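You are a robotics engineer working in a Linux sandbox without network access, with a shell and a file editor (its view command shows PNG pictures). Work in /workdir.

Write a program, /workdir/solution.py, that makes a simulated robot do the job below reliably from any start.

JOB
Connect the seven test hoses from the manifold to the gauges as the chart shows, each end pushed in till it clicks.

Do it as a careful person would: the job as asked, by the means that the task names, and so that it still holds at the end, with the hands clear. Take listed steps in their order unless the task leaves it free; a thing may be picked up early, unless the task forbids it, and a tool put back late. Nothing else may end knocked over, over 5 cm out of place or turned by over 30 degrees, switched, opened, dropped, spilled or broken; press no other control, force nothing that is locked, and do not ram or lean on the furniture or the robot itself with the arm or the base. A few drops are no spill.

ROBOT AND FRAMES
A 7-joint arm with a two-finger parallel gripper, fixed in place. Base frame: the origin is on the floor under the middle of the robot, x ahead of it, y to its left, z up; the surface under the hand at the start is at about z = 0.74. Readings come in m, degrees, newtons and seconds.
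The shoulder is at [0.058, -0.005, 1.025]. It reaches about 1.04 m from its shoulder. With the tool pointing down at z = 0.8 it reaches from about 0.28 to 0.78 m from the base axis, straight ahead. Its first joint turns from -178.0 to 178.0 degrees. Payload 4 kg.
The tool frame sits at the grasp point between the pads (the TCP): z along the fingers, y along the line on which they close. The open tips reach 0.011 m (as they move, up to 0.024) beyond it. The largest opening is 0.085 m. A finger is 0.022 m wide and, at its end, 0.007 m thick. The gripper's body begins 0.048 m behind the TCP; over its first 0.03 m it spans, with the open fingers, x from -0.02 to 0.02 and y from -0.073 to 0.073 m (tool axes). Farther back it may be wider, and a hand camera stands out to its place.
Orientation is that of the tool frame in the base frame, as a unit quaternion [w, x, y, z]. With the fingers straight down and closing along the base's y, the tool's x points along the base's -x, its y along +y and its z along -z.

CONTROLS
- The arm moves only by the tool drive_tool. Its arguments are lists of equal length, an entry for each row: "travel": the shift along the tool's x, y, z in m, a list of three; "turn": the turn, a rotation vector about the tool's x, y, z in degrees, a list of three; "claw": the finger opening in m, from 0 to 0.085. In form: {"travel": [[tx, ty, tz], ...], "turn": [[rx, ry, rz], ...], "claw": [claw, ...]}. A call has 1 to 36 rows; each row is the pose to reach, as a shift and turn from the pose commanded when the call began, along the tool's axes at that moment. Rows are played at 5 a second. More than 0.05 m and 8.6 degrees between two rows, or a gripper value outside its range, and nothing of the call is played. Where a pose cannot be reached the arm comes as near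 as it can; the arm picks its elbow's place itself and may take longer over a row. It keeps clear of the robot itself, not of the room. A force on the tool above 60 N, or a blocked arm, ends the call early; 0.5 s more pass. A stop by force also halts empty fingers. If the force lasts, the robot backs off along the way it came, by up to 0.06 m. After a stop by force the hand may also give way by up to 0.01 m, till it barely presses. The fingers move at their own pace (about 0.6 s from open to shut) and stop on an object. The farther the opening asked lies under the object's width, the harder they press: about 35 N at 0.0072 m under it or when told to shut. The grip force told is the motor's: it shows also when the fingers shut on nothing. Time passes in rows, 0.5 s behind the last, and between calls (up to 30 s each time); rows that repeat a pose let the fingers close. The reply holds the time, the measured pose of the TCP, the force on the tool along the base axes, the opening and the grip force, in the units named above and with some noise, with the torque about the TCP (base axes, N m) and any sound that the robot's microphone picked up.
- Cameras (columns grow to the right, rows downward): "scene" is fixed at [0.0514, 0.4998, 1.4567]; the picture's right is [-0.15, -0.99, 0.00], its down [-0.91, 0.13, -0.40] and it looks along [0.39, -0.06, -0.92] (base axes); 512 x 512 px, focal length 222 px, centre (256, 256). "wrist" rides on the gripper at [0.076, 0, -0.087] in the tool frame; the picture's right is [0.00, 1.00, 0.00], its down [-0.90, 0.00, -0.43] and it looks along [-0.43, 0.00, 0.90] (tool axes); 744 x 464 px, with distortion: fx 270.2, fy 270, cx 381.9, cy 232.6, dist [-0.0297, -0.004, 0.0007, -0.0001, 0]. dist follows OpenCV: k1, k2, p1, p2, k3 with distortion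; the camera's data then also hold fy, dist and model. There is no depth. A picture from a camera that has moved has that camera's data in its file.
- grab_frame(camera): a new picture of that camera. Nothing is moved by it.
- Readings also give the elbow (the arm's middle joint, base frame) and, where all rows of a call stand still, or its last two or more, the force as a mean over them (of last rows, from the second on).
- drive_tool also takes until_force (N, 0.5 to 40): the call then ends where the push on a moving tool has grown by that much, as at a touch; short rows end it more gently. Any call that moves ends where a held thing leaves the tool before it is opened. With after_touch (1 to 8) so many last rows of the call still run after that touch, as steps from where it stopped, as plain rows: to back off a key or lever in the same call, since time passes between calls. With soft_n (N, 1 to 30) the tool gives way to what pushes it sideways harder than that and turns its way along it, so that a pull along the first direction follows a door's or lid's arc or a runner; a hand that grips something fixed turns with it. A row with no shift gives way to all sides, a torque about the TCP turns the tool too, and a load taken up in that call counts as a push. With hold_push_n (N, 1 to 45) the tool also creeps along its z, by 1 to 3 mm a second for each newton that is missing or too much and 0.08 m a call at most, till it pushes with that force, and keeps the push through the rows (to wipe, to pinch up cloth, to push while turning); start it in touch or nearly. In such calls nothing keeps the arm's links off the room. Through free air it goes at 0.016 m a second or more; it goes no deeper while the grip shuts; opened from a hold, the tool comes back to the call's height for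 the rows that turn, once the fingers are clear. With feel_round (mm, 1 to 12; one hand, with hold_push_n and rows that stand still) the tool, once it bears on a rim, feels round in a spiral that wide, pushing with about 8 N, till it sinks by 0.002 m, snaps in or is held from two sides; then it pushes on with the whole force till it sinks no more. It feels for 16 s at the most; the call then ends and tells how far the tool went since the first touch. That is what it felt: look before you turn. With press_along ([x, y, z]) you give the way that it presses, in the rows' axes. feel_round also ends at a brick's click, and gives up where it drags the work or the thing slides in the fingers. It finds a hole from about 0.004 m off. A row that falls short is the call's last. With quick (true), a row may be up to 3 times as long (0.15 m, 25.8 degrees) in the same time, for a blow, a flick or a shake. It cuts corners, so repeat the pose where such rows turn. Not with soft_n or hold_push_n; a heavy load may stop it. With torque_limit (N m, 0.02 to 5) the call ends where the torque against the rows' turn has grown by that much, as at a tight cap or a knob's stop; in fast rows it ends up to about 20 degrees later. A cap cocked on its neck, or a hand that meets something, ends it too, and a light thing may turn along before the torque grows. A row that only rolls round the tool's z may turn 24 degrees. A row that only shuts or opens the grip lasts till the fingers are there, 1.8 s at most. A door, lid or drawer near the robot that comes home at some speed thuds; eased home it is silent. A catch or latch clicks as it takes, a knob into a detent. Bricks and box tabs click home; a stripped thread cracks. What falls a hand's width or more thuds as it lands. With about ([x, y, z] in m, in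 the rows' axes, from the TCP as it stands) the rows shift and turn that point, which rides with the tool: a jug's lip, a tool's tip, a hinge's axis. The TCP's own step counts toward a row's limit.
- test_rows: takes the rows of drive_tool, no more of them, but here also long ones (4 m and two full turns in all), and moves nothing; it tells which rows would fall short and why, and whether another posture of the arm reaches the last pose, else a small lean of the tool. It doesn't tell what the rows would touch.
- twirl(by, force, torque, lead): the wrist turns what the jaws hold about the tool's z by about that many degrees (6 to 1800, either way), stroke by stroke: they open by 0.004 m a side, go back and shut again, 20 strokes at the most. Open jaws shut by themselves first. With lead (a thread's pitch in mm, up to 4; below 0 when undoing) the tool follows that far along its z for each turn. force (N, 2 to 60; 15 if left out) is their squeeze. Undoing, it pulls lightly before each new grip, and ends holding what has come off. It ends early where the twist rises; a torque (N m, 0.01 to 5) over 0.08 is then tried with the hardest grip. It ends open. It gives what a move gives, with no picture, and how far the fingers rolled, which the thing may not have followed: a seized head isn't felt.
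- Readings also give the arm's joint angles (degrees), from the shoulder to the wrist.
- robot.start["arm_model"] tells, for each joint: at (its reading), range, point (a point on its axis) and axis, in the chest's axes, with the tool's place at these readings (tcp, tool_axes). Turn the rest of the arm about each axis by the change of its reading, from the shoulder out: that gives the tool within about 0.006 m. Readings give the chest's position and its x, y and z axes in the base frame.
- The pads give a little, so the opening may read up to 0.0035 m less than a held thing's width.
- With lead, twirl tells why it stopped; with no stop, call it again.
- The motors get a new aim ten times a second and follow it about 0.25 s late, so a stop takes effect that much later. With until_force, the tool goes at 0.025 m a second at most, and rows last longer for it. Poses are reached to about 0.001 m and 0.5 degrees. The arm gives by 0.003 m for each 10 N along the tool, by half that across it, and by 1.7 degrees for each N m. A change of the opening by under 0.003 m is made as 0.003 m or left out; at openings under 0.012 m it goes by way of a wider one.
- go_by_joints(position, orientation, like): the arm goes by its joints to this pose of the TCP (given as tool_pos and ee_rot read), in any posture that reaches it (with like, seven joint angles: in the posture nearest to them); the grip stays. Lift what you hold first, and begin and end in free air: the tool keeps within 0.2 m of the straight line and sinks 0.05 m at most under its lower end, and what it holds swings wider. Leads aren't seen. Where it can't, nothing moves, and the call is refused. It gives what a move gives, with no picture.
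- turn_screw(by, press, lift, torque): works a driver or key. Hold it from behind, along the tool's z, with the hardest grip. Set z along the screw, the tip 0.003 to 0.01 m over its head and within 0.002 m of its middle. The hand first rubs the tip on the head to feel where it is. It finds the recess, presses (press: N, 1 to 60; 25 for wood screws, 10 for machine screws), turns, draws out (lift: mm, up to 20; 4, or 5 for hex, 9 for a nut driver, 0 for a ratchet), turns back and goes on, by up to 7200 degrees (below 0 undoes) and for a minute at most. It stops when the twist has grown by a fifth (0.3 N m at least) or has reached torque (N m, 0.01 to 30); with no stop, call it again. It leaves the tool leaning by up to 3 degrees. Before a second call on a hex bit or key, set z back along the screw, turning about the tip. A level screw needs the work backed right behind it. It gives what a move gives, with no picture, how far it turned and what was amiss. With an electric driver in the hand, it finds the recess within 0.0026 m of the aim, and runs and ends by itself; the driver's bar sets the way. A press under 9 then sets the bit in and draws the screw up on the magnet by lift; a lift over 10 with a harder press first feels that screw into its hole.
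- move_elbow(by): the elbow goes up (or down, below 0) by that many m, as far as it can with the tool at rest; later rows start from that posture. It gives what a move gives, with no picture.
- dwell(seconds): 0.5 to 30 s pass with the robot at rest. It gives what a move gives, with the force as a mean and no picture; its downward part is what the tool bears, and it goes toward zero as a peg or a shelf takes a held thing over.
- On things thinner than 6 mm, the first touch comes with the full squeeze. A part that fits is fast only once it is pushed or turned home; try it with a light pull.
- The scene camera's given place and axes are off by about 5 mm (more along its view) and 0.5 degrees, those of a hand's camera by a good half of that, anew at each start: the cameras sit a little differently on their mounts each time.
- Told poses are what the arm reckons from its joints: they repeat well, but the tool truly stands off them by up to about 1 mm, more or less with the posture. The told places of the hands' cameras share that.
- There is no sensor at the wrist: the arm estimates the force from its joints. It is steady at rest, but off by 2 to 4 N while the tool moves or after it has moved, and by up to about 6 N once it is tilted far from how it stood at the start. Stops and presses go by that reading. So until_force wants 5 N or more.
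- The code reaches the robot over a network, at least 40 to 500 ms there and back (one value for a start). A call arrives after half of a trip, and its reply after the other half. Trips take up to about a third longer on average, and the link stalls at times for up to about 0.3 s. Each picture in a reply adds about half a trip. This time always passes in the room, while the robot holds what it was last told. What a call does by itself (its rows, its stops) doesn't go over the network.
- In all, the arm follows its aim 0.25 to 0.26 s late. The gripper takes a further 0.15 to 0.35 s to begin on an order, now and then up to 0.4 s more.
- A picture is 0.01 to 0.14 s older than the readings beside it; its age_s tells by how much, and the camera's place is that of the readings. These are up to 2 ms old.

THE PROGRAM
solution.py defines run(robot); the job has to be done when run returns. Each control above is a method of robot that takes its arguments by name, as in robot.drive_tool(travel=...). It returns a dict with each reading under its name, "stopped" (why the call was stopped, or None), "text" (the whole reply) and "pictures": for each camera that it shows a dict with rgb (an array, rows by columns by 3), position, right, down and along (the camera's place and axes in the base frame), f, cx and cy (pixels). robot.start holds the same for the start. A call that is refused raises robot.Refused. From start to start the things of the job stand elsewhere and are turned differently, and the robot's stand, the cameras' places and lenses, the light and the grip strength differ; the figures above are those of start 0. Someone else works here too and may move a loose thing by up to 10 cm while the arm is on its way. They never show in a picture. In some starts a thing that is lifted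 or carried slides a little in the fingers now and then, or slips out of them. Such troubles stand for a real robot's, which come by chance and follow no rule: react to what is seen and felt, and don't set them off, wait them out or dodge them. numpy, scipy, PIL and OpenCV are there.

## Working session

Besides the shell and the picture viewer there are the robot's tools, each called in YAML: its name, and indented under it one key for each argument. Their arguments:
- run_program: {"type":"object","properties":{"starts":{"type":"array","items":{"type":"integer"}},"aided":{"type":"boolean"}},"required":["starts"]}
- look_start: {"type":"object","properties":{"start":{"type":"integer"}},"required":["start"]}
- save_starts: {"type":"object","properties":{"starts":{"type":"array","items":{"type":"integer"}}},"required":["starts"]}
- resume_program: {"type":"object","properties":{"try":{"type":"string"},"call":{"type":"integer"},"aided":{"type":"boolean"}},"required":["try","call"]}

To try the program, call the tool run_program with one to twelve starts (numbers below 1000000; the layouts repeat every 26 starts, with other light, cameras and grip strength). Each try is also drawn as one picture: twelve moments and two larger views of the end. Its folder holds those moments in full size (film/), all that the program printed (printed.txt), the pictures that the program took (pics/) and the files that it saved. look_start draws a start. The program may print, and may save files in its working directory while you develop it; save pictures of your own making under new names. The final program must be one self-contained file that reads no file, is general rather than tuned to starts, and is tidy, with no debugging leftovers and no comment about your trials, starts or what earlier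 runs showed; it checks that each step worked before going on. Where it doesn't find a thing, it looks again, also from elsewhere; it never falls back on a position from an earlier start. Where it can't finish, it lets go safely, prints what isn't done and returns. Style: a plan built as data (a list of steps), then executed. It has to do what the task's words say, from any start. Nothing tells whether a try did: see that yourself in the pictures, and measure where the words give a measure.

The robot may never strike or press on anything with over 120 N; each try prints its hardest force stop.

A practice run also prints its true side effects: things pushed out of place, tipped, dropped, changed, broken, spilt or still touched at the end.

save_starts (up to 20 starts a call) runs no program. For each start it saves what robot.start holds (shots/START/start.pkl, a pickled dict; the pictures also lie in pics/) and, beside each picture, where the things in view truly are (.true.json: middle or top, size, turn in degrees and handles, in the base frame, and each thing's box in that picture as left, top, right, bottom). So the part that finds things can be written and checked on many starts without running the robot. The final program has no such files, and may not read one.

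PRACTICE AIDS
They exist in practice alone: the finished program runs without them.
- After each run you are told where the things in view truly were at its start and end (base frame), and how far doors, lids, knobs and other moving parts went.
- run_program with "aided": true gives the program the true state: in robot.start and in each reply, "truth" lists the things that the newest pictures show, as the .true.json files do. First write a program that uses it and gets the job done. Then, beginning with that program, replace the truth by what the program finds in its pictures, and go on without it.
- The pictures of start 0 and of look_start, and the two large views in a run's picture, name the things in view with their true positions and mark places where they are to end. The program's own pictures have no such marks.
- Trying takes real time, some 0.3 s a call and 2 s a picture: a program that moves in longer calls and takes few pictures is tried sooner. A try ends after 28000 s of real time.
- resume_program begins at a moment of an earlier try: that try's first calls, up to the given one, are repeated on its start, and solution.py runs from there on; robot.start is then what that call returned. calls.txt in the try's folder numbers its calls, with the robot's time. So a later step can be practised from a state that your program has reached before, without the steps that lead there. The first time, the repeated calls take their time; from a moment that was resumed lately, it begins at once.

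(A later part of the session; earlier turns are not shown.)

```bash
cd /workdir && cat src/i_hands.py
```

```text
# ---------------------------------------------------------------- handling hoses

# A handle is a plug, or a stretch of hose (score 0) at some length along it.
Choice = namedtuple("Choice", "cost handle grasp along")
# A stop is a place (bench frame) for the held handle, or for the tip that hangs from it.
Stop = namedtuple("Stop", "place hanging pause", defaults=(False, 0))
LANE = -0.08


def hose_needed(ferrule, plug):
    """The length of hose that joins an upright ferrule to a held plug without a sharp bend."""
    span = plug.centre - 0.055 * plug.way - (ferrule + 0.03 * UP)
    bends = np.arccos(np.clip([unit(span)[..., 2], dot(unit(span), plug.way)], -1, 1))
    return np.linalg.norm(span, axis=-1) + 0.06 + 0.006 * (bends ** 2).sum(0)


class Handler:
    """Picks hoses up, carries them and lays them down."""

    def __init__(self, mover):
        self.arm, self.mover, self.random = mover.arm, mover, mover.random
        self.colour = self.held = self.along = None

    @property
    def room(self):
        return self.mover.room

    @property
    def bench(self):
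        return self.room.bench

    def grasp_costs(self, poses, claw, hoses, floor=0.001):
        """What speaks against coming down to tool poses and shutting the fingers there."""
        cost = np.full(len(poses.p), np.inf)
        fits = (self.room.gaps(poses, claw, [])[0] > floor) & (self.mover.reach(poses) < 0.73) & (poses.R[:, 2, 2] < -0.3)
        if fits.any():
            poses = pick_out(poses, fits)
            stages = [(0, claw), (0, claw - 0.01), (0.012, claw), (0.03, claw), (0.06, claw)]
            solid, fingers, body = np.min([self.room.gaps(shifted(poses, rise * UP), opening, hoses)
                                           for rise, opening in stages], 0)
            strain = np.maximum(*(self.mover.postures(shifted(poses, rise * UP))[1] for rise in (0, 0.06)))
            cost[fits] = (np.where(solid > floor, strain, np.inf) + 500 * over(0.004, fingers) + 80 * over(0.005, body)
                          + 3 * abs(poses.R[:, 2, 1]))
        return cost

    def best_grasp(self, colour, handle, tilts, rolls, depths, claws, flips):
        hoses = self.room.others(colour) + [without(self.room.hoses[colour], handle)]
        choices = []
        for claw in claws:
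            grasps = Grasp(*combinations(np.radians(tilts), np.radians(rolls), depths, claw, flips))
            cost = (self.grasp_costs(grasp_pose(handle, grasps), claw, hoses, 0.001 * (handle.score > 0))
                    + 300 * over(0.006, grasps.depth) + 20 * (max(depths) - grasps.depth) + 60 * (claws[0] - claw)
                    + abs(grasps.tilt - np.radians(tilts[0])) * (6 if len(flips) == 1 else 0.5))
            k = cost.argmin()
            choices.append(Choice(cost[k], handle, Grasp(*(values[k] for values in grasps)), None))
        return min(choices, key=lambda choice: choice.cost)

    def cheapest(self, choices, chance):
        """The best of the choices; by chance another one gets its turn."""
        return min(choices, key=lambda choice: choice.cost + chance * self.random.random(),
                   default=Choice(np.inf, None, None, None))

    def plugging_grasp(self, colour, chance):
        """The best grasp that leaves a plug's nose free and in the camera's view."""
        rolls = [0, -5, 5, *range(10, 351, 10)]
        return self.cheapest([self.best_grasp(colour, plug, (50, 46, 55), rolls, (0.004, 0.0058, 0.008, 0.01), (0.028, 0.023), [1])
                              for plug in self.room.hoses[colour].plugs], chance)

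    def moving_grasp(self, colour, chance):
        """The best grasp of any kind: on a plug, or else on the hose itself."""
        hose, tilts = self.room.hoses[colour], (0, 20, -20, 40, -40)
        choices = [self.best_grasp(colour, plug, tilts, (0, -10, 10, -30, 30, -60, 60), (0.003, 0.006), (0.028, 0.023), [1, -1])
                   for plug in hose.plugs]
        if self.cheapest(choices, 0).cost > 2.5 or chance > 1:
            points, ways = hose.points.copy(), unit(np.gradient(hose.points, axis=0))
            points[:, 2] = np.maximum(points[:, 2], TABLE + 0.003)
            for k in range(20 if self.room.anchors(colour) else 3, len(points) - 4, 2):
                if hose.seen[k - 2:k + 3].min() > 0.3 and hose.seen[:k].mean() > 0.3:
                    choice = self.best_grasp(colour, Plug(points[k], ways[k], 0), tilts, (0, -30, 30),
                                             (0.002, 0.006, 0.012), (0.028, 0.018), [1, -1])
                    along = HOSE_LENGTH * k / (len(points) - 1)
                    choices.append(choice._replace(cost=choice.cost + 1 + 12 * abs(along - 0.27), along=along))
        return self.cheapest(choices, chance)

    def pick(self, colour, choice, pictures):
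        """Take a hose as chosen, after a last look at it, and lift it a little."""
        arm, (_, handle, grasp, along) = self.arm, choice
        self.mover.travel(shifted(grasp_pose(handle, grasp), 0.06 * UP))
        picture = arm.look()
        arm.aim = picture.tool
        if along is None:
            handle = fit_plug(pictures + [picture], colour, handle, 0.5, 300)
            in_view = picture.shows(picture.project(handle.centre + np.outer([-0.03, 0, 0.02], handle.way))).all()
            if in_view and fit_plug([picture], colour, handle, 0.15).score < 0.55 * handle.score:
                raise Setback(f"the {colour} plug is no longer where it was")
        pose = grasp_pose(handle, grasp)
        pose = shifted(pose, over(0.001, self.room.gaps(stacked([pose]), grasp.claw, [])[0][0]) * UP)
        arm.move(shifted(pose, 0.02 * UP), claw=grasp.claw)
        if arm.lower(0.02 if along is None else 0.022, 8, 0.004) and arm.pose.p[2] > pose.p[2] + 0.003:
            raise Setback("the fingers came down on something")
        held = in_tool(handle, arm.pose)
        arm.move(claw=0, rest=1)
        if not (0.0125 < arm.opening < 0.0195 if along is None else 0.0015 < arm.opening < 0.006):
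            raise Setback(f"the fingers did not get hold of the {colour} hose")
        self.colour, self.held, self.along = colour, held, along
        arm.move(shifted(arm.aim, 0.04 * UP))

    def hanging_tip(self, axes):
        """Where the far tip of a lifted hose hangs, from the TCP."""
        centre, way = axes @ self.held.centre, axes @ self.held.way
        if self.along is not None:
            return centre + 0.02 * way * [1, 1, 0] - self.tail() * UP
        under = unit(axes[..., 2] - way * dot(axes[..., 2], way)[:, None])
        back = 0.055 + 0.035 * np.minimum(np.linalg.norm(way[:, :2], axis=1, keepdims=True), 0.7)
        return centre + back * unit((under - way) * [1, 1, 0]) - (0.348 + 0.06 * way[:, 2:]) * UP

    def tail(self):
        """How much hose hangs from the fingers when they lift it."""
        if self.along is None:
            return HOSE_LENGTH
        return 0.02 + max(HOSE_LENGTH - self.along, 0 if self.room.anchors(self.colour) else self.along)

    def stop_poses(self, stop, axes, count=70):
        """Poses for a stop with the hand turned about as given, their postures and what speaks against them."""
        room, random, place = self.room, self.random, self.bench.world(stop.place)
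        size = np.linspace(0, 1, count)[:, None]
        axes = Rotation.from_rotvec(0.5 * size * random.normal(0, 1, (count, 3))).as_matrix() @ axes
        stray = size * random.normal(0, 0.05, (count, 1)) * self.mover.inward(place) * (stop.place[2] > 0.02 and not stop.pause)
        poses = Pose(place + stray - (self.hanging_tip(axes) if stop.hanging else axes @ self.held.centre), axes)
        taut = 0
        for port in room.anchors(self.colour):
            lead, root = (self.along or HOSE_LENGTH + 0.02) - 0.03, room.ferrule(port)
            span = poses.p + axes @ self.held.centre - root
            poses = shifted(poses, -over(np.linalg.norm(span, axis=1, keepdims=True), lead - 0.015) * unit(span))
            taut = 60 * over(hose_needed(root, in_base(self.held, poses)), lead - 0.035)
        q, strain = self.mover.postures(poses)
        solid, *soft = room.gaps(poses, self.arm.opening, room.others(self.colour))
        return poses, q, (strain + taut + 30 * np.linalg.norm(stray, axis=1) + 60 * over(0.02, np.min(soft, 0))
                          + 6 * over(axes[:, 2, 2], -0.55) + np.where(solid < 0.008, np.inf, 0))

    def carry(self, stops, goal=None):
        """Go by way of the stops to a pose, turning the hand on the way as arm and hose allow."""
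        arm = self.arm
        layers = [(stacked([goal]), *self.mover.postures(stacked([goal])))] if goal else []
        last = layers[0][1][0] if goal else arm.posture
        shares = np.minimum(np.linspace(0, 1, len(stops) + 1)[1:, None] * len(stops) / max(len(stops) - 2, 1), 1)
        turns = arm.joints.forward(arm.posture + shares * (last - arm.posture))[1]
        layers = [self.stop_poses(stop, axes) for stop, axes in zip(stops, turns)] + layers
        totals, before, ways = np.zeros(1), arm.posture[None], [[]]
        for (_, q, cost), stop in zip(layers, [Stop(None), *stops]):
            steps = totals + np.square(q[:, None] - before) @ [1, 1, 1, 1, 1, 2, 0.5] * (1 + 3 * stop.pause)
            totals, before = steps.min(1) + cost, q
            ways = [ways[parent] + [k] for k, parent in enumerate(steps.argmin(1))]
        if not np.isfinite(totals.min()):
            raise Setback("there is no way to carry a hose")
        for (poses, q, _), k, stop in zip(layers, ways[totals.argmin()], [*stops, Stop(None)]):
            arm.swing(pick_out(poses, k), q[k])
            if stop.pause:
                arm.wait(stop.pause)
            if arm.opening < 0.001:
                raise Setback("a hose slipped out of the fingers")

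    def place_of(self, pose):
        return self.bench.local(in_base(self.held, pose).centre)

    def landing_stops(self, landing):
        """Stops that lift the hose till it hangs, lead it around the fixtures and set its far tip on a spot."""
        x, y, z = self.place_of(self.arm.pose)
        stops = [Stop([x, y, max(z, 0.6 * self.tail())])]
        corners = [[np.sign(x) * max(abs(x), 0.25) if y > -0.05 else x, max(y, LANE)], landing[:2]]
        if corners[0][0] * landing[0] < 0.21 * abs(corners[0][0]):
            corners[1:1] = [[np.clip(u, -0.24, 0.24), LANE] for u, v in corners if v > -0.05]
        path = [np.array(corners[0])]
        for corner in corners[1:]:
            path += list(np.linspace(path[-1], corner, int(np.linalg.norm(corner - path[-1]) / 0.18) + 2)[1:])
        stops += [Stop([*point, 0.035], True) for point in path[:-1]]
        return stops + [Stop([*landing[:2], 0.025], True, 2.5), Stop([*landing[:2], -0.02], True)]

    def arching_stops(self, port, end):
        """Stops that lead the held end of a hose seated in a port between a place and the space above that port."""
        root = self.bench.local(self.bench.ports[port])
        if abs(end[0]) < 0.19 and end[1] > -0.03:
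            return [Stop([*end[:2], 0.2]), Stop([*(0.35 * root + 0.65 * end)[:2], 0.275]), Stop([root[0], -0.02, 0.295])]
        return [Stop([(0.2 * root + 0.8 * end)[0], end[1] if end[1] > 0 else min(end[1], LANE), 0.16]),
                Stop([(0.6 * root + 0.4 * end)[0], min(end[1], -0.06) if end[1] < 0 else 0, 0.26])]

    def carry_to(self, goal, landing=None):
        """Carry the held handle to a pose. The far end of a loose hose is left at the landing (bench frame)."""
        here, there = self.place_of(self.arm.pose), self.place_of(goal)
        for port in self.room.anchors(self.colour):
            return self.carry(self.arching_stops(port, here) + self.arching_stops(port, there)[::-1], goal)
        middle = 0.6 * there + 0.4 * landing
        self.carry(self.landing_stops(landing) + [Stop([*middle[:2], 0.4 * self.tail() + 0.6 * there[2]])], goal)

    def landings(self, port):
        """Spots (bench frame) where the free plug of a hose seated in a port may be left, and their costs."""
        bench, room = self.bench, self.room
        radius, angle = combinations([0.16, 0.19, 0.215], np.radians(np.arange(0, 360, 6.0)))
        ways = heading(angle)
        spots = bench.ports[port] + radius[:, None] * ways + (0.009 - PORT_HEIGHT) * UP
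        x, y, _ = bench.local(spots).T
        fits = (y > TABLE_EDGE + 0.065) & (y < 0.03) & ((abs(x) > 0.23) | (y < -0.065))
        spots, ways, radius, y = spots[fits], ways[fits], radius[fits], y[fits]
        hoses = room.others(self.colour)
        cost = 60 * over(0.05, hose_gap(spots, hoses)) + 20 * abs(radius - 0.19) + 40 * over(-0.07, y)
        for skew in (-25, 0, 25):
            plugs = Plug(spots, unit(ways @ turn(UP, skew).T - 0.2 * UP), 1)
            poses = grasp_pose(plugs, Grasp(np.radians(50), 0, 0.0058, 0.028, 1))
            cost += np.minimum(self.grasp_costs(poses, 0.028, hoses), 4) / 3
        return bench.local(spots), cost

    def resting_place(self, soon):
        """A pose in which to lay the held handle down so that its plug can be taken well, and the hose's far end."""
        bench, room, anchors = self.bench, self.room, self.room.anchors(self.colour)
        x, y, angle = combinations(np.arange(-0.4, 0.41, 0.04), np.arange(-0.1, 0.2, 0.03), np.radians(np.arange(0, 360, 15)))
        plugs = Plug(bench.world(np.c_[x, y, np.full(len(x), 0.0075)]), heading(angle + bench.yaw - np.pi / 2), 1)
        length = 0.08 if anchors else 0.8 * self.tail()
        lines = plugs.centre[:, None] + np.linspace(0.02, -length, 12)[:, None] * plugs.way[:, None]
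        local = bench.local(lines)
        cost = 60 * over(0.05, hose_gap(lines, room.others(self.colour))).mean(1) + 20 * over(-0.07, local[..., 1]).max(1)
        cost += 2 * np.linalg.norm(plugs.centre - self.arm.pose.p, axis=1) + (0 if soon else 15 * over(0.06, local[..., 1]).mean(1))
        cost[(room.solid_gap(lines + 0.03 * UP).min(1) < 0.032) | (local[..., 1].min(1) < TABLE_EDGE + 0.06)
             | (abs(local[..., 0]).max(1) > 0.46) | ((abs(local[..., 0]) < 0.21) & (local[..., 1] > -0.06)).any(1)] = np.inf
        for port in anchors:
            span = (plugs.centre - bench.ports[port]) * [1, 1, 0]
            cost += 30 * abs(np.linalg.norm(span, axis=1) - 0.22) + 10 * (1 - dot(unit(span), plugs.way))
        order = np.argsort(cost)[:150]
        plugs = Plug(plugs.centre[order], plugs.way[order], 1)
        poses = holding(self.held, tip_of(plugs) + 0.004 * UP, plugs.way, UP)
        taking = grasp_pose(plugs, Grasp(np.radians(50), 0, 0.0058, 0.028, 1))
        cost = (cost[order] + self.grasp_costs(poses, 0.028, room.others(self.colour))
                + soon * self.grasp_costs(taking, 0.028, room.others(self.colour)).clip(0, 20))
        k = cost.argmin()
        if not np.isfinite(cost[k]):
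            raise Setback("there is no place to lay a hose down")
        return pick_out(poses, k), lines[order[k], -1]

    def lay_down(self, soon):
        """Lay the held hose down in a free place, to be plugged in soon or later."""
        arm, bench, colour, anchors = self.arm, self.bench, self.colour, self.room.anchors(self.colour)
        if anchors and self.along is not None:
            spots, cost = self.landings(anchors[0])
            spot, root = spots[(cost + self.random.random(len(cost))).argmin()], bench.local(bench.ports[anchors[0]])
            rest = spot + 0.7 * self.tail() * unit((root - spot) * [1, 1, 0]) + 0.5 * self.tail() * UP
            self.carry(self.landing_stops(spot) + [Stop([*rest[:2], max(rest[2], 0.12 * (rest[1] > -0.06))])])
            self.room.hoses[colour] = trailing(self.room.ferrule(anchors[0]), bench.world(spot))
        else:
            pose, end = self.resting_place(soon)
            self.carry_to(shifted(pose, 0.04 * UP), bench.local(end))
            arm.lower(0.043, 6, 0.005)
            plug = in_base(self.held, pose)
            hose = trailing(self.room.ferrule(anchors[0]), plug.centre) if anchors else guessed(np.linspace(end, plug.centre, 40))
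            self.room.hoses[colour] = hose
        self.let_go()
        arm.move(shifted(arm.aim, 0.06 * UP))

    def let_go(self, claw=READY):
        self.arm.move(claw=claw, rest=1)
        self.colour = self.held = self.along = None
```

```bash
cd /workdir && cat src/j_plugger.py src/k_job.py dev/hooks.py dev/watches.py dev/full.py dev/fake.py
```

```text
# ---------------------------------------------------------------- plugging in

class Plugger(Handler):
    """Brings held plugs into ports and pushes them home."""

    def lean_costs(self, port, leans):
        """What speaks against the hand leaning these ways at a port."""
        top, hoses = self.bench.ports[port], self.room.others(self.colour)
        cost, gaps = np.zeros(len(leans)), []
        for held, depth in ((self.held, 0.007), (self.held, -0.05), (pushing_grip(), 0.012)):
            poses = holding(held, top - depth * UP, -UP, leans)
            cost = np.maximum(cost, self.mover.postures(poses)[1])
            gaps.append(self.room.gaps(poses, 0.02, hoses))
        solid, fingers, body = np.min(gaps, 0)
        return cost + 600 * over(0.004, solid) + 200 * over(0.005, fingers) + 70 * over(0.02, body)

    def bring(self, port):
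        """Carry the held plug to above a port. Gives the way the hand leans, and where the other end was left."""
        bench, top = self.bench, self.bench.ports[port]
        leans = heading(bench.yaw + np.radians(np.arange(80, 281, 10)))
        cost, landing = self.lean_costs(port, leans), None
        if not self.room.anchors(self.colour):
            spots, costs = self.landings(port)
            toward = unit((bench.world(spots) - top) * [1, 1, 0])
            costs += 1.5 * np.linalg.norm(spots - self.place_of(self.arm.pose), axis=1)
            costs = costs[:, None] + 2.5 * over(toward @ leans.T, -0.5)
            k = (costs + cost).min(1).argmin()
            cost, landing = cost + costs[k] - costs[k].min(), spots[k]
        if cost.min() > 15:
            raise Setback(f"the hand has no room at port {PORTS[port]}")
        lean = leans[cost.argmin()]
        self.carry_to(holding(self.held, top + 0.05 * UP, -UP, lean), landing)
        return lean, landing

    def line_up(self, port, lean, height):
        """Hold the plug upright over a port, by what the camera shows of it in the fingers."""
        arm = self.arm
        picture = arm.look()
        self.held = fit_held([picture], self.held, HEXAGON)
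        if arm.opening < 0.0125 or self.held.score < 0.4:
            raise Setback("the plug is no longer held well")
        arm.aim = picture.tool
        arm.move(holding(self.held, self.bench.ports[port] + height * UP, -UP, lean), step=0.01, degrees=4, rest=1)

    def depth(self, port, held):
        return (self.bench.ports[port] - tip_of(in_base(held, self.arm.pose)))[2]

    def enter(self, port, lean):
        """Feel for the hole with the plug's tip, always at the likeliest spot that is left."""
        arm, top = self.arm, self.bench.ports[port]
        arm.move(holding(self.held, top + 0.012 * UP, -UP, lean), step=0.015)
        self.line_up(port, lean, 0.005)
        step, side = 0.00025, np.cross(UP, lean)
        spots = lattice(np.zeros(3), lean, side, 0.007, 0.004, step)
        for spread in (1.0, 1.4, 2.0, 2.5):
            self.line_up(port, lean, 0.003)
            belief = np.exp(-0.5 * ((spots @ lean / 0.0016) ** 2 + (spots @ side / 0.0005) ** 2) / spread ** 2)
            for _ in range(round(4 * spread)):
                spot = spots.reshape(-1, 3)[ndimage.gaussian_filter(belief, 0.0006 / step).argmax()]
                arm.move(holding(self.held, top + spot + 0.003 * UP, -UP, lean), rest=1)
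                arm.lower(0.009, 5, 0.0012)
                if 0.0008 < self.depth(port, self.held) < 0.003:
                    arm.lower(0.004, 8, 0.001)
                if self.depth(port, self.held) > 0.0028:
                    way = self.held.way - arm.aim.R.T @ spot / (0.025 - HEXAGON)
                    self.held = Plug(self.held.centre + HEXAGON * (self.held.way - unit(way)), unit(way), self.held.score)
                    return
                belief *= 1 - 0.9 * np.exp(-0.5 * (np.linalg.norm(spots - spot, axis=-1) / 0.0008) ** 4)
                arm.move(shifted(arm.aim, (0.003 + self.depth(port, self.held)) * UP))
            arm.move(shifted(arm.aim, 0.002 * UP), rest=1)
        raise Setback(f"the plug did not find port {PORTS[port]}")

    def push(self, port, held, lean, force, offsets, enough=1.0):
        """Press a plug down its port while the hand is kept over it, at one offset after another, till it clicks."""
        arm, clicks = self.arm, self.arm.clicks
        line = holding(held, self.bench.ports[port] - self.depth(port, held) * UP, -UP, lean)
        arm.move(line, degrees=2, rest=2)
        unloaded, sunk, drift, offsets = arm.force[2], 0.0, np.zeros(3), list(offsets)
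        for _ in range(10 + 3 * len(offsets)):
            load = arm.force[2] - unloaded
            if arm.clicks > clicks or self.depth(port, held) > enough:
                break
            astray = (line.p + offsets[0] - arm.pose.p) * [1, 1, 0]
            if load > force - 2 and np.linalg.norm(astray) < 0.0008:
                offsets.pop(0)
                if not offsets:
                    break
                astray = (line.p + offsets[0] - arm.pose.p) * [1, 1, 0]
            deeper = np.clip((force - load) / 2000, -0.002, 0.004)
            drift = (drift + 0.8 * astray) * (1 + deeper / sunk * 0.5 if sunk > 0.005 else 1)
            sunk += deeper
            arm.move(shifted(line, drift - sunk * UP), step=0.003, rest=2)
        arm.move(shifted(line, (arm.pose.p - line.p) * UP), step=0.008)
        return arm.clicks > clicks

    def seat(self, port, lean):
        """Push a plug in as far as it goes easily, then take it by the ferrule and push on its shoulder."""
        arm, top, grip = self.arm, self.bench.ports[port], pushing_grip()
        side = np.cross(UP, lean)
        if self.push(port, self.held, lean, 11, [np.zeros(3)], 0.0075):
            return
        depth = min(self.depth(port, self.held), 0.007)
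        if depth < 0.004:
            raise Setback(f"the plug sticks at the mouth of port {PORTS[port]}")
        offsets = [0.001 * (a * lean + b * side) for a, b in
                   ((0, 0), (1.5, 0), (-1.5, 0), (0, 1.3), (0, -1.3), (3, 0), (-3, 0), (4.5, 0), (-4.5, 0))]
        for force in (25, 32):
            arm.move(claw=0.022, rest=1)
            arm.move(holding(grip, top - depth * UP, -UP, lean), step=0.01)
            arm.move(claw=0, rest=1)
            self.held = grip
            if not 0.006 < arm.opening < 0.0125:
                raise Setback(f"the plug did not stay in port {PORTS[port]}")
            if self.push(port, grip, lean, force, offsets):
                return
        raise Setback(f"the plug did not click in port {PORTS[port]}")

    def leave(self, lean):
        """Let go of a seated plug and draw the hand back from it."""
        self.let_go(0.022)
        ways = stacked([shifted(self.arm.aim, back * lean + rise * UP) for back, rise in ((0.05, 0.05), (0.035, 0.05), (0.02, 0.05), (0, 0.05))])
        self.arm.move(pick_out(ways, (self.mover.postures(ways)[1] + np.arange(4)).argmin()))
        self.arm.move(claw=READY)

    def plug_in(self, port):
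        room, colour = self.room, self.colour
        lean, landing = self.bring(port)
        self.enter(port, lean)
        self.seat(port, lean)
        room.seated[port] = colour
        start = room.ferrule(room.anchors(colour)[0])
        room.hoses[colour] = arch(start, room.ferrule(port)) if landing is None else trailing(start, self.bench.world(landing))
        self.leave(lean)


# ---------------------------------------------------------------- the job

Step = namedtuple("Step", "title action tries")


class Job:
    def __init__(self, robot):
        self.arm = Arm(robot)
        self.mover = Mover(self.arm)
        self.finder = Finder(self.mover)
        self.hand = Plugger(self.mover)
        self.setbacks = 0

    @property
    def room(self):
        return self.mover.room

    def shift(self, colour, pictures, soon):
        """Move a hose to a place where it can be taken well. Tells whether it could be got hold of."""
        choice = self.hand.moving_grasp(colour, self.setbacks)
        if choice.cost > 4 + 2 * self.setbacks:
            return False
        self.hand.pick(colour, choice, pictures)
        self.hand.lay_down(soon)
        return True

    def connect(self, colour, port):
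        """Take a free plug of a hose and push it home in a port."""
        for shifts in range(3):
            if port in self.room.seated:
                return
            pictures = self.finder.locate(colour)
            choice = self.hand.plugging_grasp(colour, self.setbacks)
            if choice.cost < 3 + 2 * shifts or not self.shift(colour, pictures, True):
                if not np.isfinite(choice.cost):
                    break
                self.hand.pick(colour, choice, pictures)
                return self.hand.plug_in(port)
        raise Setback(f"no plug of the {colour} hose can be taken")

    def recover(self):
        """Get the hand free and into the open after a setback."""
        arm, hand = self.arm, self.hand
        for action in ("lay down", "open", "rise"):
            try:
                if action == "lay down" and hand.held and arm.opening > 0.002 and arm.claw == 0:
                    arm.move(shifted(arm.pose, 0.03 * UP))
                    hand.lay_down(True)
                elif action == "open":
                    hand.let_go()
                elif action == "rise":
                    arm.move(shifted(arm.aim, over(TABLE + 0.13, arm.aim.p[2]) * UP))
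            except Setback:
                continue

    def preparation(self):
        return [Step("find the bench", self.finder.find_bench, 3),
                Step("find the hoses", partial(self.finder.survey, CHART), 2)]

    def connections(self):
        order = sorted(CHART, key=lambda colour: -ENDS[colour][1])
        return [Step(f"plug the {colour} hose into {PORTS[port]}", partial(self.connect, colour, port), 5)
                for colour in order for port in ENDS[colour]]

    def perform(self, step):
        """Try a step till it has worked. Tells whether it has."""
        for self.setbacks in range(step.tries):
            try:
                step.action()
                return True
            except Setback as setback:
                print(f"{step.title}: {setback}")
                self.recover()
        return False


def run(robot):
    job = Job(robot)
    for step in job.preparation():
        if not job.perform(step):
            print(f"Not done: could not {step.title}.")
            return
    for step in job.connections():
        if not job.perform(step):
            print(f"Not done: could not {step.title}.")


# ---- development hooks (not part of the final program)
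import pickle as _pk, time as _tm, traceback as _tb
np.set_printoptions(suppress=True,linewidth=170,precision=4)
LOG=[]; _TXT=open('log.txt','w'); CALLS=[0]; JOB=[None]; STEP=[0]
def log(*a):
    _TXT.write(' '.join(str(x) for x in a)+'\n'); _TXT.flush()
def plain(x):
    if isinstance(x,Picture): return ('pic',getattr(x,'index',None))
    if isinstance(x,Bench): return ('bench',x.origin[0],x.origin[1],x.yaw)
    if isinstance(x,(tuple,list)): return [plain(y) for y in x]
    if isinstance(x,dict): return {k:plain(v) for k,v in x.items()}
    if isinstance(x,np.ndarray): return x.copy()
    return x
def rec(kind,**k):
    LOG.append(dict(kind=kind,call=CALLS[0],**plain(k)))
def dump(): _pk.dump(LOG,open('log.pkl','wb'))
class Counted:
    def __init__(s,r): s._r=r; s.start=r.start; s.Refused=r.Refused; s.truth=None; s.time=0
    def __getattr__(s,n):
        f=getattr(s._r,n)
        def g(**k):
            CALLS[0]+=1
            try: r=f(**k)
            except s._r.Refused as e:
                log(CALLS[0],n,'REFUSED',str(e)[:300]); raise
            if r.get('truth'): s.truth=r['truth']
            if 'joint angles' in r:
                s.time=r['time']
                extra=[l for l in r['text'].splitlines() if l.startswith('heard') or 'reach' in l or 'short' in l]
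                like=('like',[int(a) for a in k['like']]) if 'like' in k and np.abs(np.array(k['like'])-r['joint angles']).max()>12 else ''
                odd=(r['stopped'] and 'until_force' not in k) or extra
                log(('!' if odd else '')+str(CALLS[0]),n[:5],r['time'],len(k.get('travel',[])),'q',[int(a) for a in r['joint angles']],LL(np.array(r['tool_pos'])),'F',r.get('mean force',r['wrist_force']),'o',r['opening'],r['grip_force'],r['stopped'] or '',extra or '',like)
                LOG.append(dict(kind='move',call=CALLS[0],n=n,time=r['time'],q=r['joint angles'],pose=tuple(read_pose(r)),F=r.get('mean force',r['wrist_force']),o=r['opening'],truth=[(t['name'],t['centre'],t.get('tilt')) for t in r.get('truth') or [] if 'hose' in t['name']]))
            return r
        return g
def LL(p):
    j=JOB[0]
    return '(%.1f %.1f %.1f)'%tuple(j.mover.room.bench.local(p)*1000) if j and j.mover.room else str(p)
def PL(pl):
    b=JOB[0].mover.room.bench; w=pl.way@b.axes
    return '%s az%.0f el%.0f s%.2f'%(LL(pl.centre),np.degrees(np.arctan2(w[1],w[0])),np.degrees(np.arcsin(w[2])),pl.score)
def HH(h): return '%s pitch %.1f yaw %.1f %.2f'%((h.centre*1000).round(1),np.degrees(np.arctan2(h.way[0],h.way[2])),np.degrees(h.way[1]),h.score)
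def TT(colour,near=None,r=0.08):
    j=JOB[0]; near=j.arm.pose.p if near is None else near
    T=[t for t in (j.arm.robot.truth or []) if t['name']==f'{colour} hose plug']
    return ' '.join('T%s tilt %s'%(LL(np.array(t['centre'])),t.get('tilt')) for t in T if np.linalg.norm(t['centre']-near)<r)
_look=Arm.look
def _look2(self,camera='wrist'):
    p=_look(self,camera); p.index=CALLS[0]
    rec('pic',index=p.index,camera=camera,tool=p.tool,opening=self.opening,mount=self.mount.copy(),balance=self.balance.copy(),truth=getattr(self.robot,'truth',None),pose=self.pose)
    log(CALLS[0],'PIC',camera)
    return p
Arm.look=_look2
def state(j):
    a=j.arm; room=j.mover.room
    return dict(step=STEP[0],mount=a.mount,balance=a.balance,eyes=np.array(a.eyes),eye=a.eye,aim=a.aim,claw=a.claw,clicks=a.clicks,
      reply={k:v for k,v in a.reply.items() if k not in('pictures','truth')},bench=room and room.bench,hoses=room and room.hoses,seated=room and room.seated,colour=j.hand.colour,held=j.hand.held,
      extra={k:v for k,v in vars(j).items() if isinstance(v,(int,float,list,dict,set,str))})
def un_hose(h): return Hose(h[0],h[1],[Plug(*p) for p in h[2]])
def restore(j,s):
    a=j.arm; a.mount,a.balance,a.eyes,a.eye,a.aim,a.claw,a.clicks=s['mount'],s['balance'],list(s['eyes']),Pose(*s['eye']),Pose(*s['aim']),s['claw'],s['clicks']
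    a.reply=s['reply']; room=j.mover.room=Room(Bench(*s['bench'][1:]))
    room.hoses={c:un_hose(h) for c,h in s['hoses'].items()}; room.seated=dict(s['seated'])
    j.hand.colour=s['colour']; j.hand.held=s['held'] and Plug(*s['held']); vars(j).update(s['extra'])
def watch(name,owner=None,say=None,keep=False,before=None):
    f=getattr(owner,name) if owner else globals()[name]
    def g(*a,**k):
        b=a[1:] if owner else a
        if keep: rec('state',at=name,args=b,state=state(JOB[0]))
        if before: log('>',CALLS[0],name,before(*a,**k))
        t=_tm.process_time()
        try: r=f(*a,**k)
        except Setback as e:
            log('<',CALLS[0],name,'SETBACK',e); raise
        t=_tm.process_time()-t
        rec(name,args=b,kw=k,result=r,cpu=t)
        if say: log('<',CALLS[0],name,'%.1fs'%t,say(r,*a,**k))
        return r
    setattr(owner,name,g) if owner else globals().__setitem__(name,g)
def GG(c): return 'none' if c.handle is None else 'cost %.1f %s tilt %.0f roll %.0f depth %.1f claw %.0f flip %d'%(c.cost,PL(c.handle),np.degrees(c.grasp.tilt),np.degrees(c.grasp.roll),c.grasp.depth*1000,c.grasp.claw*1000,c.grasp.flip)
def HO(h): return 'none' if not h else 'r%.2f '%(rating(h) if h.seen is not None else 0)+' | '.join(PL(p) for p in h.plugs)
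def AZ(v):
    w=v@JOB[0].mover.room.bench.axes; return '%.0f'%np.degrees(np.arctan2(w[1],w[0]))
watch('find_hose'); watch('calibrate',say=lambda r,*a:str(r[1]*1000)); watch('follow_hose')
watch('fit_held',say=lambda r,*a:HH(r)+' from '+HH(a[1])+' '+TT(JOB[0].hand.colour)+' M'+LL(in_base(r,a[0][0].tool).centre))
watch('survey',Finder,lambda r,*a:''.join('\n     %s %s'%(c,HO(h)) for c,h in r.items()))
watch('locate',Finder,lambda r,s,c:'%s %d pics %s %s'%(c,len(r),HO(s.room.hoses[c]),TT(c,r=9)),keep=True)
watch('plugging_grasp',Handler,lambda r,*a:GG(r),keep=True); watch('moving_grasp',Handler,lambda r,*a:GG(r))
watch('pick',Handler,lambda r,s,*a:'o %.4f '%s.arm.opening+HH(s.held),keep=True)
watch('resting_place',Handler,lambda r,s,*a:PL(in_base(s.held,r[0]))+' trail '+LL(r[1][-1]),keep=True)
watch('bring',Plugger,lambda r,s,*a:'lean '+AZ(r[0])+(' trail '+LL(r[1]) if r[1] is not None else ''),keep=True)
watch('enter',Plugger,lambda r,s,p,l:'depth %.1f '%(s.depth(p,s.held)*1000)+TT(s.colour),keep=True)
watch('push',Plugger,lambda r,s,p,h,*a:'%s depth %.1f '%(r,s.depth(p,h)*1000)+TT(s.colour))
watch('seat',Plugger,keep=True); watch('leave',Plugger,keep=True); watch('recover',Job,lambda *a:'',keep=True)
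_perform=Job.perform
def _perform2(self,step):
    rec('state',at='step',args=[step.title],state=state(self)); dump()
    log('=====',CALLS[0],'t=%.0f'%self.arm.robot.time,step.title)
    ok=_perform(self,step); STEP[0]+=1
    if not ok: log('===== FAILED',step.title)
    return ok
Job.perform=_perform2
_init=Job.__init__
def _init2(self,robot):
    _init(self,robot); JOB[0]=self
Job.__init__=_init2
def print(*a): log('PRINT',*a)
def revive(robot,name,call,at=None):
    import glob,builtins
    d=sorted(glob.glob(f'/workdir/runs/{name}*'))[-1]; start=int(d.split('start')[-1])
    L=_pk.load(open(d+'/log.pkl','rb')); s=[e for e in L if e['kind']=='state' and e['call']==call and at in(None,e['at'])][0]
    st,sight=[e for e in L if e['kind']=='origin'][0]['data']
    c=Counted(robot); c.start=st
    j=Job.__new__(Job); mv=Arm.move; lk=Arm.look
    Arm.move=lambda *a,**k:None
    def fake_look(self,*a):
        p=Picture(st['pictures']['wrist']); p.tool=read_pose(st); p.hide_fingers(READY); return p
    Arm.look=fake_look; j.__init__(c); Arm.move=mv; Arm.look=lk
    restore(j,s['state']); CALLS[0]=call; STEP[0]=s['state']['step']; c.time=s['state']['reply']['time']
    LOG.append(dict(kind='origin',call=call,data=(st,None)))
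    return j,s
def guarded(f):
    import builtins
    try: f()
    except Exception:
        log(_tb.format_exc()); builtins.print('EXC',_tb.format_exc().splitlines()[-1])
    finally:
        j=JOB[0]
        if j and j.mover.room: rec('state',at='end',args=[],state=state(j)); builtins.print('seated',len(j.mover.room.seated),'t',j.arm.robot.time,'calls',CALLS[0])
        dump()
def origin(robot):
    st={k:v for k,v in robot.start.items() if k!='truth'}; st['pictures']={'wrist':st['pictures']['wrist']}
    LOG.append(dict(kind='origin',call=0,data=(st,None)))
class Enough(Exception): pass
_p3=Job.perform
def _perform3(self,step):
    if STEP[0]>=globals().get('LIMIT',99) or self.arm.robot.time>globals().get('TMAX',9999): raise Enough()
    ok=_p3(self,step)
    if not ok and globals().get('STOP',0): raise Enough()
    return ok
Job.perform=_perform3
_run=run
def run(robot):
    origin(robot)
    def go():
        try: _run(Counted(robot))
        except Enough: pass
    guarded(go)
# offline planner test with a kinematic stand-in for the robot; usage: fake.py RUN
import os,sys; os.makedirs('/tmp/fake'+sys.argv[1],exist_ok=True); os.chdir('/tmp/fake'+sys.argv[1])
exec(open('/workdir/dev/common.py').read())
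for _f in ('hooks','watches'): exec(compile(open(f'/workdir/dev/{_f}.py').read(),_f,'exec'))
import builtins
name=sys.argv[1]; start=int(name.split('start')[1])
st=pickle.load(open(f'/workdir/shots/{start%26}/start.pkl','rb'))
class Fake:
    class Refused(Exception): pass
    def __init__(s):
        s.start=st; s.k=Kinematics(st); s.pose=read_pose(st); s.q=np.radians(st['joint angles']); s.o=0.085; s.t=0; s.heard=''; s.F=0
        pic=Picture(st['pictures']['wrist']); s.eye=Pose(s.pose.R.T@(pic.told.p-s.pose.p),s.pose.R.T@pic.told.R)
    def rep(s,short=False):
        x,y,z,w=Rotation.from_matrix(s.pose.R).as_quat(); h=s.heard; s.heard=''
        return {'time':round(s.t,1),'tool_pos':s.pose.p.tolist(),'ee_rot':[w,x,y,z],'joint angles':np.degrees(s.q).tolist(),'wrist_force':[0,0,0],'opening':s.o,'grip_force':0,'stopped':None,'text':h+('\nout of reach' if short else '')}
    def drive_tool(s,travel,turn,claw,**k):
        s.t+=0.2*len(travel)+0.9
        s.pose=Pose(s.pose.p+s.pose.R@travel[-1],s.pose.R@Rotation.from_rotvec(turn[-1],degrees=True).as_matrix())
        q,ok=s.k.solve(s.pose.p[None],s.pose.R[None],0); s.q=q[0]
        if claw[-1]>0: s.o=claw[-1]
        elif s.o>0.018: s.o=0.0093 if abs(s.o-0.022)<1e-6 else 0.003 if abs(s.o-0.02)<1e-6 else 0.0176
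        return s.rep(not ok[0])
    def go_by_joints(s,position,orientation,like):
        w,x,y,z=orientation; s.pose=Pose(np.array(position),Rotation.from_quat([x,y,z,w]).as_matrix())
        s.t+=abs(np.radians(like)-s.q).max()/np.radians(20)+1; s.q=np.radians(like); return s.rep()
    def grab_frame(s,camera):
        d=dict(st['pictures']['wrist']); R=s.pose.R@s.eye.R; s.t+=0.5
        d.update(position=s.pose.p+s.pose.R@s.eye.p,right=R[:,0],down=R[:,1],along=R[:,2]); return {'pictures':{'wrist':d}}
fake=Fake(); job=Job(Counted(fake)); R=Run(name)
job.mover.room=Room(un_bench(R.of('survey')[0]['bench'])) if 'bench' in R.of('survey')[0] else None
if job.room is None:
    s=[e for e in R.of('state') if e['state']['hoses']][0]['state']; job.mover.room=Room(un_bench(s['bench'])); job.room.hoses={c:un_hose(h) for c,h in s['hoses'].items()}
else:
    job.room.hoses={c:un_hose(v[0][0]) for c,v in pickle.load(open('/workdir/v/survey.pkl','rb'))[name].items()}
def find_hose(pictures,colour,bench):
    h=job.room.hoses[colour]
    if h.seen is None:
        pl=h.plugs[0]; pts=h.points[::-1]
        h=Hose(pts,np.ones(len(pts)),[Plug(pl.centre*[1,1,0]+0.7475*UP,unit(pl.way*[1,1,0]),0.8),Plug(pts[-1]-0.025*pl.way,-unit(pl.way*[1,1,0]),0.8)])
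    return Hose(h.points,np.ones(len(h.points)),h.plugs)
def follow_hose(pictures,colour,plug,ceiling):
    h=job.room.hoses[colour]; w=unit((h.points[-1]-h.points[0])*[1,1,0])
    return Hose(h.points,np.ones(len(h.points)),[plug]+(h.plugs or [Plug(h.points[-1]*[1,1,0]+0.748*UP+0.025*w,w,0.8)]))
find_plugs=lambda *a:[]
fit_plug=lambda pictures,colour,guess,*a:guess
fit_held=lambda pictures,guess,pivot:guess._replace(score=0.7)
Finder.refresh=lambda *a:None
_push=Plugger.push
def push(self,port,held,lean,force,*a):
    if force>20: self.arm.move(holding(held,self.bench.ports[port]-0.012*UP,-UP,lean)); return True
    return _push(self,port,held,lean,force,*a)
Plugger.push=push
def go():
    for step in job.connections(): job.perform(step)
guarded(go)
```

```bash
cd /workdir && cat dev/common.py dev/x4.py dev/x5.py dev/v_pics.py dev/v_held.py dev/t_held.py dev/t_survey.py; ls runs | tail -40; df -h . | tail -1
```

```text
import glob, json, pickle, sys, time, os
for _f in sorted(glob.glob('/workdir/src/*.py')):
    exec(compile(open(_f).read(), _f, 'exec'))
def load(png):
    d=json.load(open(png[:-4]+'.json')); d['rgb']=cv2.imread(png)[...,::-1].copy()
    return Picture(d)
def pics(run,cam='wrist'): return [load(f) for f in sorted(glob.glob(f'/workdir/runs/{run}/pics/*_{cam}.png'))]
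def save(name,img): cv2.imwrite(f'/workdir/v/{name}.png',np.clip(img,0,255).astype(np.uint8)[...,::-1] if img.ndim==3 else np.clip(img,0,255).astype(np.uint8))
def grid(ims,n):
    h=max(i.shape[0] for i in ims); w=max(i.shape[1] for i in ims)
    ims=[np.pad(i,((0,h-i.shape[0]),(0,w-i.shape[1]),(0,0))) for i in ims]
    ims+= [np.zeros_like(ims[0])]*(-len(ims)%n)
    return np.vstack([np.hstack(ims[i:i+n]) for i in range(0,len(ims),n)])
S14=(0,2,6,12,14,15,17,18,20,23,24,25)
def cal14(s):
    o,yaw,m=pickle.load(open('/workdir/cal14.pkl','rb'))[s]
    P=pics(f'014_start{s}')[1:]
    for p in P: p.remount(m)
    return Bench(o[0],o[1],yaw),m,P
def truth(s):
    T=[]
    for c in ('scene','wrist'):
        for t in json.load(open(f'/workdir/shots/{s%26}/pics/000_{c}.true.json'))['things']:
            if not any(t['name']==u['name'] and t['centre']==u['centre'] for u in T): T.append(t)
    return T
EYE=Pose(np.array([0.076,0,-0.087]),np.array([[0,-0.9026,-0.4305],[1,0,0],[0,-0.4305,0.9026]]))
def tool_of(p,eye=EYE):
    R=p.told.R@eye.R.T
    return Pose(p.told.p-R@eye.p,R)
def prep14(s):
    b,m,P=cal14(s)
    g=lattice(b.world([0,0.05,0.003]),b.ex,b.ey,0.42,0.1,0.004)
    im=sample(P[0].rgb,P[0].project(g)); grey=np.median(im[abs(b.local(g)[...,0])>0.2],0)
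    for k,p in enumerate(P):
        p.rgb*=grey.mean()/grey
        p.tool=tool_of(p); p.hide_fingers(0.085 if k<8 else (0.03,0.017,0,0)[k-8])
    return b,m,P
def draw_plug(img,p,pl,col=(255,0,255),z=1):
    side=unit(np.cross(pl.way,pl.centre-p.position))
    prof=[(-25,4.4),(-13,4.4),(-13,6),(-9,6),(-8.2,8.4),(12.2,8.4),(13,3.5),(25,3.5)]
    pts=np.array([pl.centre+(s*pl.way+r*side)/1000 for s,r in prof+[(s,-r) for s,r in prof[::-1]]])
    cv2.polylines(img,[((p.project(pts)+0.5)*z*16-8).astype(np.int32)],True,col,1,cv2.LINE_AA,4)
np.set_printoptions(suppress=True,linewidth=170,precision=4)
def tri(obs):
    A=np.zeros((3,3));b=np.zeros(3)
    for c,uv in obs:
        d=c.rays(np.array(uv,float))[0]; M=np.eye(3)-np.outer(d,d); A+=M; b+=M@c.position
    return np.linalg.solve(A,b)
COL=dict(red=(255,0,0),orange=(255,140,0),yellow=(255,255,0),green=(0,255,0),blue=(0,120,255),white=(255,0,255),black=(0,255,255))
class Run:
    def __init__(s,name):
        s.dir=sorted(glob.glob(f'/workdir/runs/{name}*'))[-1] if not os.path.isdir(f'/workdir/runs/{name}') else f'/workdir/runs/{name}'
        s.log=pickle.load(open(s.dir+'/log.pkl','rb')); s.meta={e['index']:e for e in s.log if e['kind']=='pic'}
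        s.files=sorted(glob.glob(s.dir+'/pics/*.png'),key=lambda f:int(os.path.basename(f).split('_')[0])); s.cache={}
        s.files=[f for f in s.files if not os.path.basename(f).startswith('000')]
        s.file=dict(zip(sorted(s.meta),s.files[-len(s.meta):] if len(s.files)>=len(s.meta) else s.files))
    def pic(s,i):
        if isinstance(i,(tuple,list)): i=i[1]
        if i not in s.cache:
            e=s.meta[i]; p=load(s.file[i]); p.index=i
            if e['camera']=='wrist':
                p.tool=Pose(*e['tool']); p.rgb*=e['balance']; p.remount(e['mount']); p.hide_fingers(e['opening'])
            if len(s.cache)>25: s.cache.clear()
            s.cache[i]=p
        return s.cache[i]
    def of(s,kind): return [e for e in s.log if e['kind']==kind]
def un_hose(h): return Hose(h[0],h[1],[Plug(*p) for p in h[2]])
def un_bench(b): return Bench(*b[1:])
def draw_hose(img,p,h,c,z=1):
    cv2.polylines(img,[((p.project(h.points)+0.5)*z*16-8).astype(np.int32)],False,COL[c],1,cv2.LINE_AA,4)
    for pl in h.plugs: draw_plug(img,p,pl,COL[c],z)
def u8(p): return np.ascontiguousarray(np.clip(p.rgb,0,255).astype(np.uint8))
def run(robot):
    def go():
        j,s=revive(robot,'022_start0',37,'plugging_grasp')
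        a,h,b=j.arm,j.hand,j.room.bench
        ch=h.plugging_grasp('white',0)
        h.pick('white',ch,[])
        def show(tag):
            a.look('scene'); a.move(rest=8); a.move(rest=1)
            T=[t for t in a.robot.truth if t['name'].startswith('white')]
            rec('hang',tag=tag,pose=a.pose,held=h.held,truth=T)
            log('HANG',tag,PL(in_base(h.held,a.pose)),[(t['name'][6:],LL(np.array(t['centre'])),t.get('tilt')) for t in T])
        pl=in_base(h.held,a.pose); w=unit(pl.way*[1,1,0])
        def at(p,el):
            e=np.radians(el); return holding(h.held,b.world(p),np.cos(e)*w-np.sin(e)*UP,np.sin(e)*w+np.cos(e)*UP)
        a.move(at((0.22,-0.08,0.25),0),step=0.03)
        for el in (20,40,60,75,90):
            a.move(at((0.22,-0.08,0.335-0.0005*el),el),step=0.02,degrees=4); show('el%d'%el)
            h.held=fit_held([a.look()],h.held,HEXAGON)
        for z in (0.25,0.2,0.15,0.11,0.075):
            a.move(at((0.22,-0.08,z),90),step=0.02); show('down%g'%z)
    guarded(go)
def run(robot):
    def go():
        j,s=revive(robot,'022_start14',43,'bring')
        j.arm.look('scene')
        note=Arm._note
        def n2(self,reply):
            note(self,reply)
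            log('   free',[(t['name'][6:9],LL(np.array(t['centre'])),t.get('tilt')) for t in self.robot.truth if t['name'].startswith('white')])
        Arm._note=n2
        sw=Arm.swing
        def s2(self,*a): sw(self,*a); self.look('scene')
        Arm.swing=s2
        j.hand.plug_in(4); j.arm.look('scene')
    guarded(go)
# v_pics.py RUN cols scale idx...
exec(open('/workdir/dev/common.py').read())
R=Run(sys.argv[1]); ims=[]
for i in sys.argv[4:]:
    p=R.pic(int(i)); im=cv2.resize(u8(p),None,fx=float(sys.argv[3]),fy=float(sys.argv[3]),interpolation=cv2.INTER_AREA); cv2.putText(im,i,(5,20),0,0.7,(255,0,255),2); ims.append(im)
save('m',grid(ims,int(sys.argv[2])))
exec(open('/workdir/dev/common.py').read())
ims=[]
for a in sys.argv[1:]:
    n,c=a.split(':'); R=Run(n); e=[e for e in R.of('fit_held') if e['call']==int(c)][0]; p=R.pic(e['args'][0][0]); h=Plug(*e['result']); z=4
    uv=p.project(in_base(h,p.tool).centre).round().astype(int); im=cv2.resize(u8(p),None,fx=z,fy=z,interpolation=cv2.INTER_CUBIC); raw=im.copy(); draw_plug(im,p,in_base(h,p.tool),z=z)
    for i in (raw,im): ims.append(np.clip(255*(i[(uv[1]-70)*z:(uv[1]+60)*z,(uv[0]-32)*z:(uv[0]+32)*z]/255.)**0.7,0,255))
save('m',grid(ims,6))
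exec(open('/workdir/dev/common.py').read())
r=Run('017_start0'); m=r.meta[53]['mount']
fs=['007_start0/pics/022','007_start0/pics/025','010_start0/pics/040','010_start0/pics/038','011_start0/pics/028','012_start0/pics/037','013_start0/pics/037','017_start0/pics/058','017_start0/pics/065','017_start0/pics/067','018_start0/pics/099','018_start0/pics/123']
ims=[]
for f in fs:
    p=load(f'/workdir/runs/{f}_wrist.png'); p.remount(m); p.tool=tool_of(p); p.hide_fingers(0.017)
    g=Plug(np.array([-0.005,0,0.0248]),unit([np.sin(0.7),0,np.cos(0.7)]),0)
    t=time.time(); h=fit_held([p],g,-0.004)
    print(f,(h.centre*1000).round(1),'pitch %.1f yaw %.1f'%(np.degrees(np.arctan2(h.way[0],h.way[2])),np.degrees(h.way[1])),'%.2f'%h.score,'%.1fs'%(time.time()-t),'tilt %.1f'%np.degrees(np.arccos(-in_base(h,p.tool).way[2])))
    z=4; c=cv2.resize(u8(p),None,fx=z,fy=z,interpolation=cv2.INTER_CUBIC); draw_plug(c,p,in_base(h,p.tool),z=z); ims.append(c[220*z:375*z,350*z:414*z])
save('hand',grid(ims,6))
exec(open('/workdir/dev/common.py').read())
import multiprocessing as mp
cv2.setNumThreads(1)
def one(n):
    R=Run(n); out={}; txt=n+': '
    for e in R.of('find_hose'):
        P,c,b=e['args']
        if c not in os.environ.get('C',c): continue
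        P=[R.pic(i) for i in P]; b=un_bench(b)
        t=time.process_time(); h=find_hose(P,c,b); t=time.process_time()-t
        out.setdefault(c,[]).append((plain(h),[p.index for p in P],t))
    for c,v in out.items():
        v.sort(key=lambda x:-(rating(un_hose(x[0])) if x[0] else 0))
        txt+='  ## %-6s '%c+' || '.join('%.1fs %.2f %s'%(t,h[1].mean(),' '.join('%.2f'%p[2] for p in h[2])) if h else 'none' for h,_,t in v)
    p=R.pic(list(R.meta)[1]); p.remount(R.meta[list(R.meta)[-1]]['mount']); im=u8(p)
    for c,v in out.items():
        if v[0][0]: draw_hose(im,p,un_hose(v[0][0]),c)
    return n,out,txt,im[:380]
def plain(h): return h and [h.points,h.seen,[tuple(p) for p in h.plugs]]
names=sys.argv[1:] or ['015_start2','015_start15']+[f'016_start{s}' for s in (0,6,12,18,20,23,25)]
with mp.Pool(2) as pool: res=pool.map(one,names)
for r in res: print(r[2])
pickle.dump({r[0]:r[1] for r in res},open('/workdir/v/survey.pkl','wb'))
save('m',grid([r[3] for r in res],2))
009_start0
010_start0
011_start0
012_start0
013_start0
014_start0
014_start12
014_start14
014_start15
014_start17
014_start18
014_start2
014_start20
014_start23
014_start24
014_start25
014_start6
015_start15
015_start2
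016_start0
016_start12
016_start17
016_start18
016_start20
016_start23
016_start25
016_start6
017_start0
017_start14
018_start0
019_start0
020_start0
021_start14
022_start0
022_start14
022_start15
022_start20
023_start0
024_start0
025_start14
/dev/vda        252G  2.1G   80G   3% /
```

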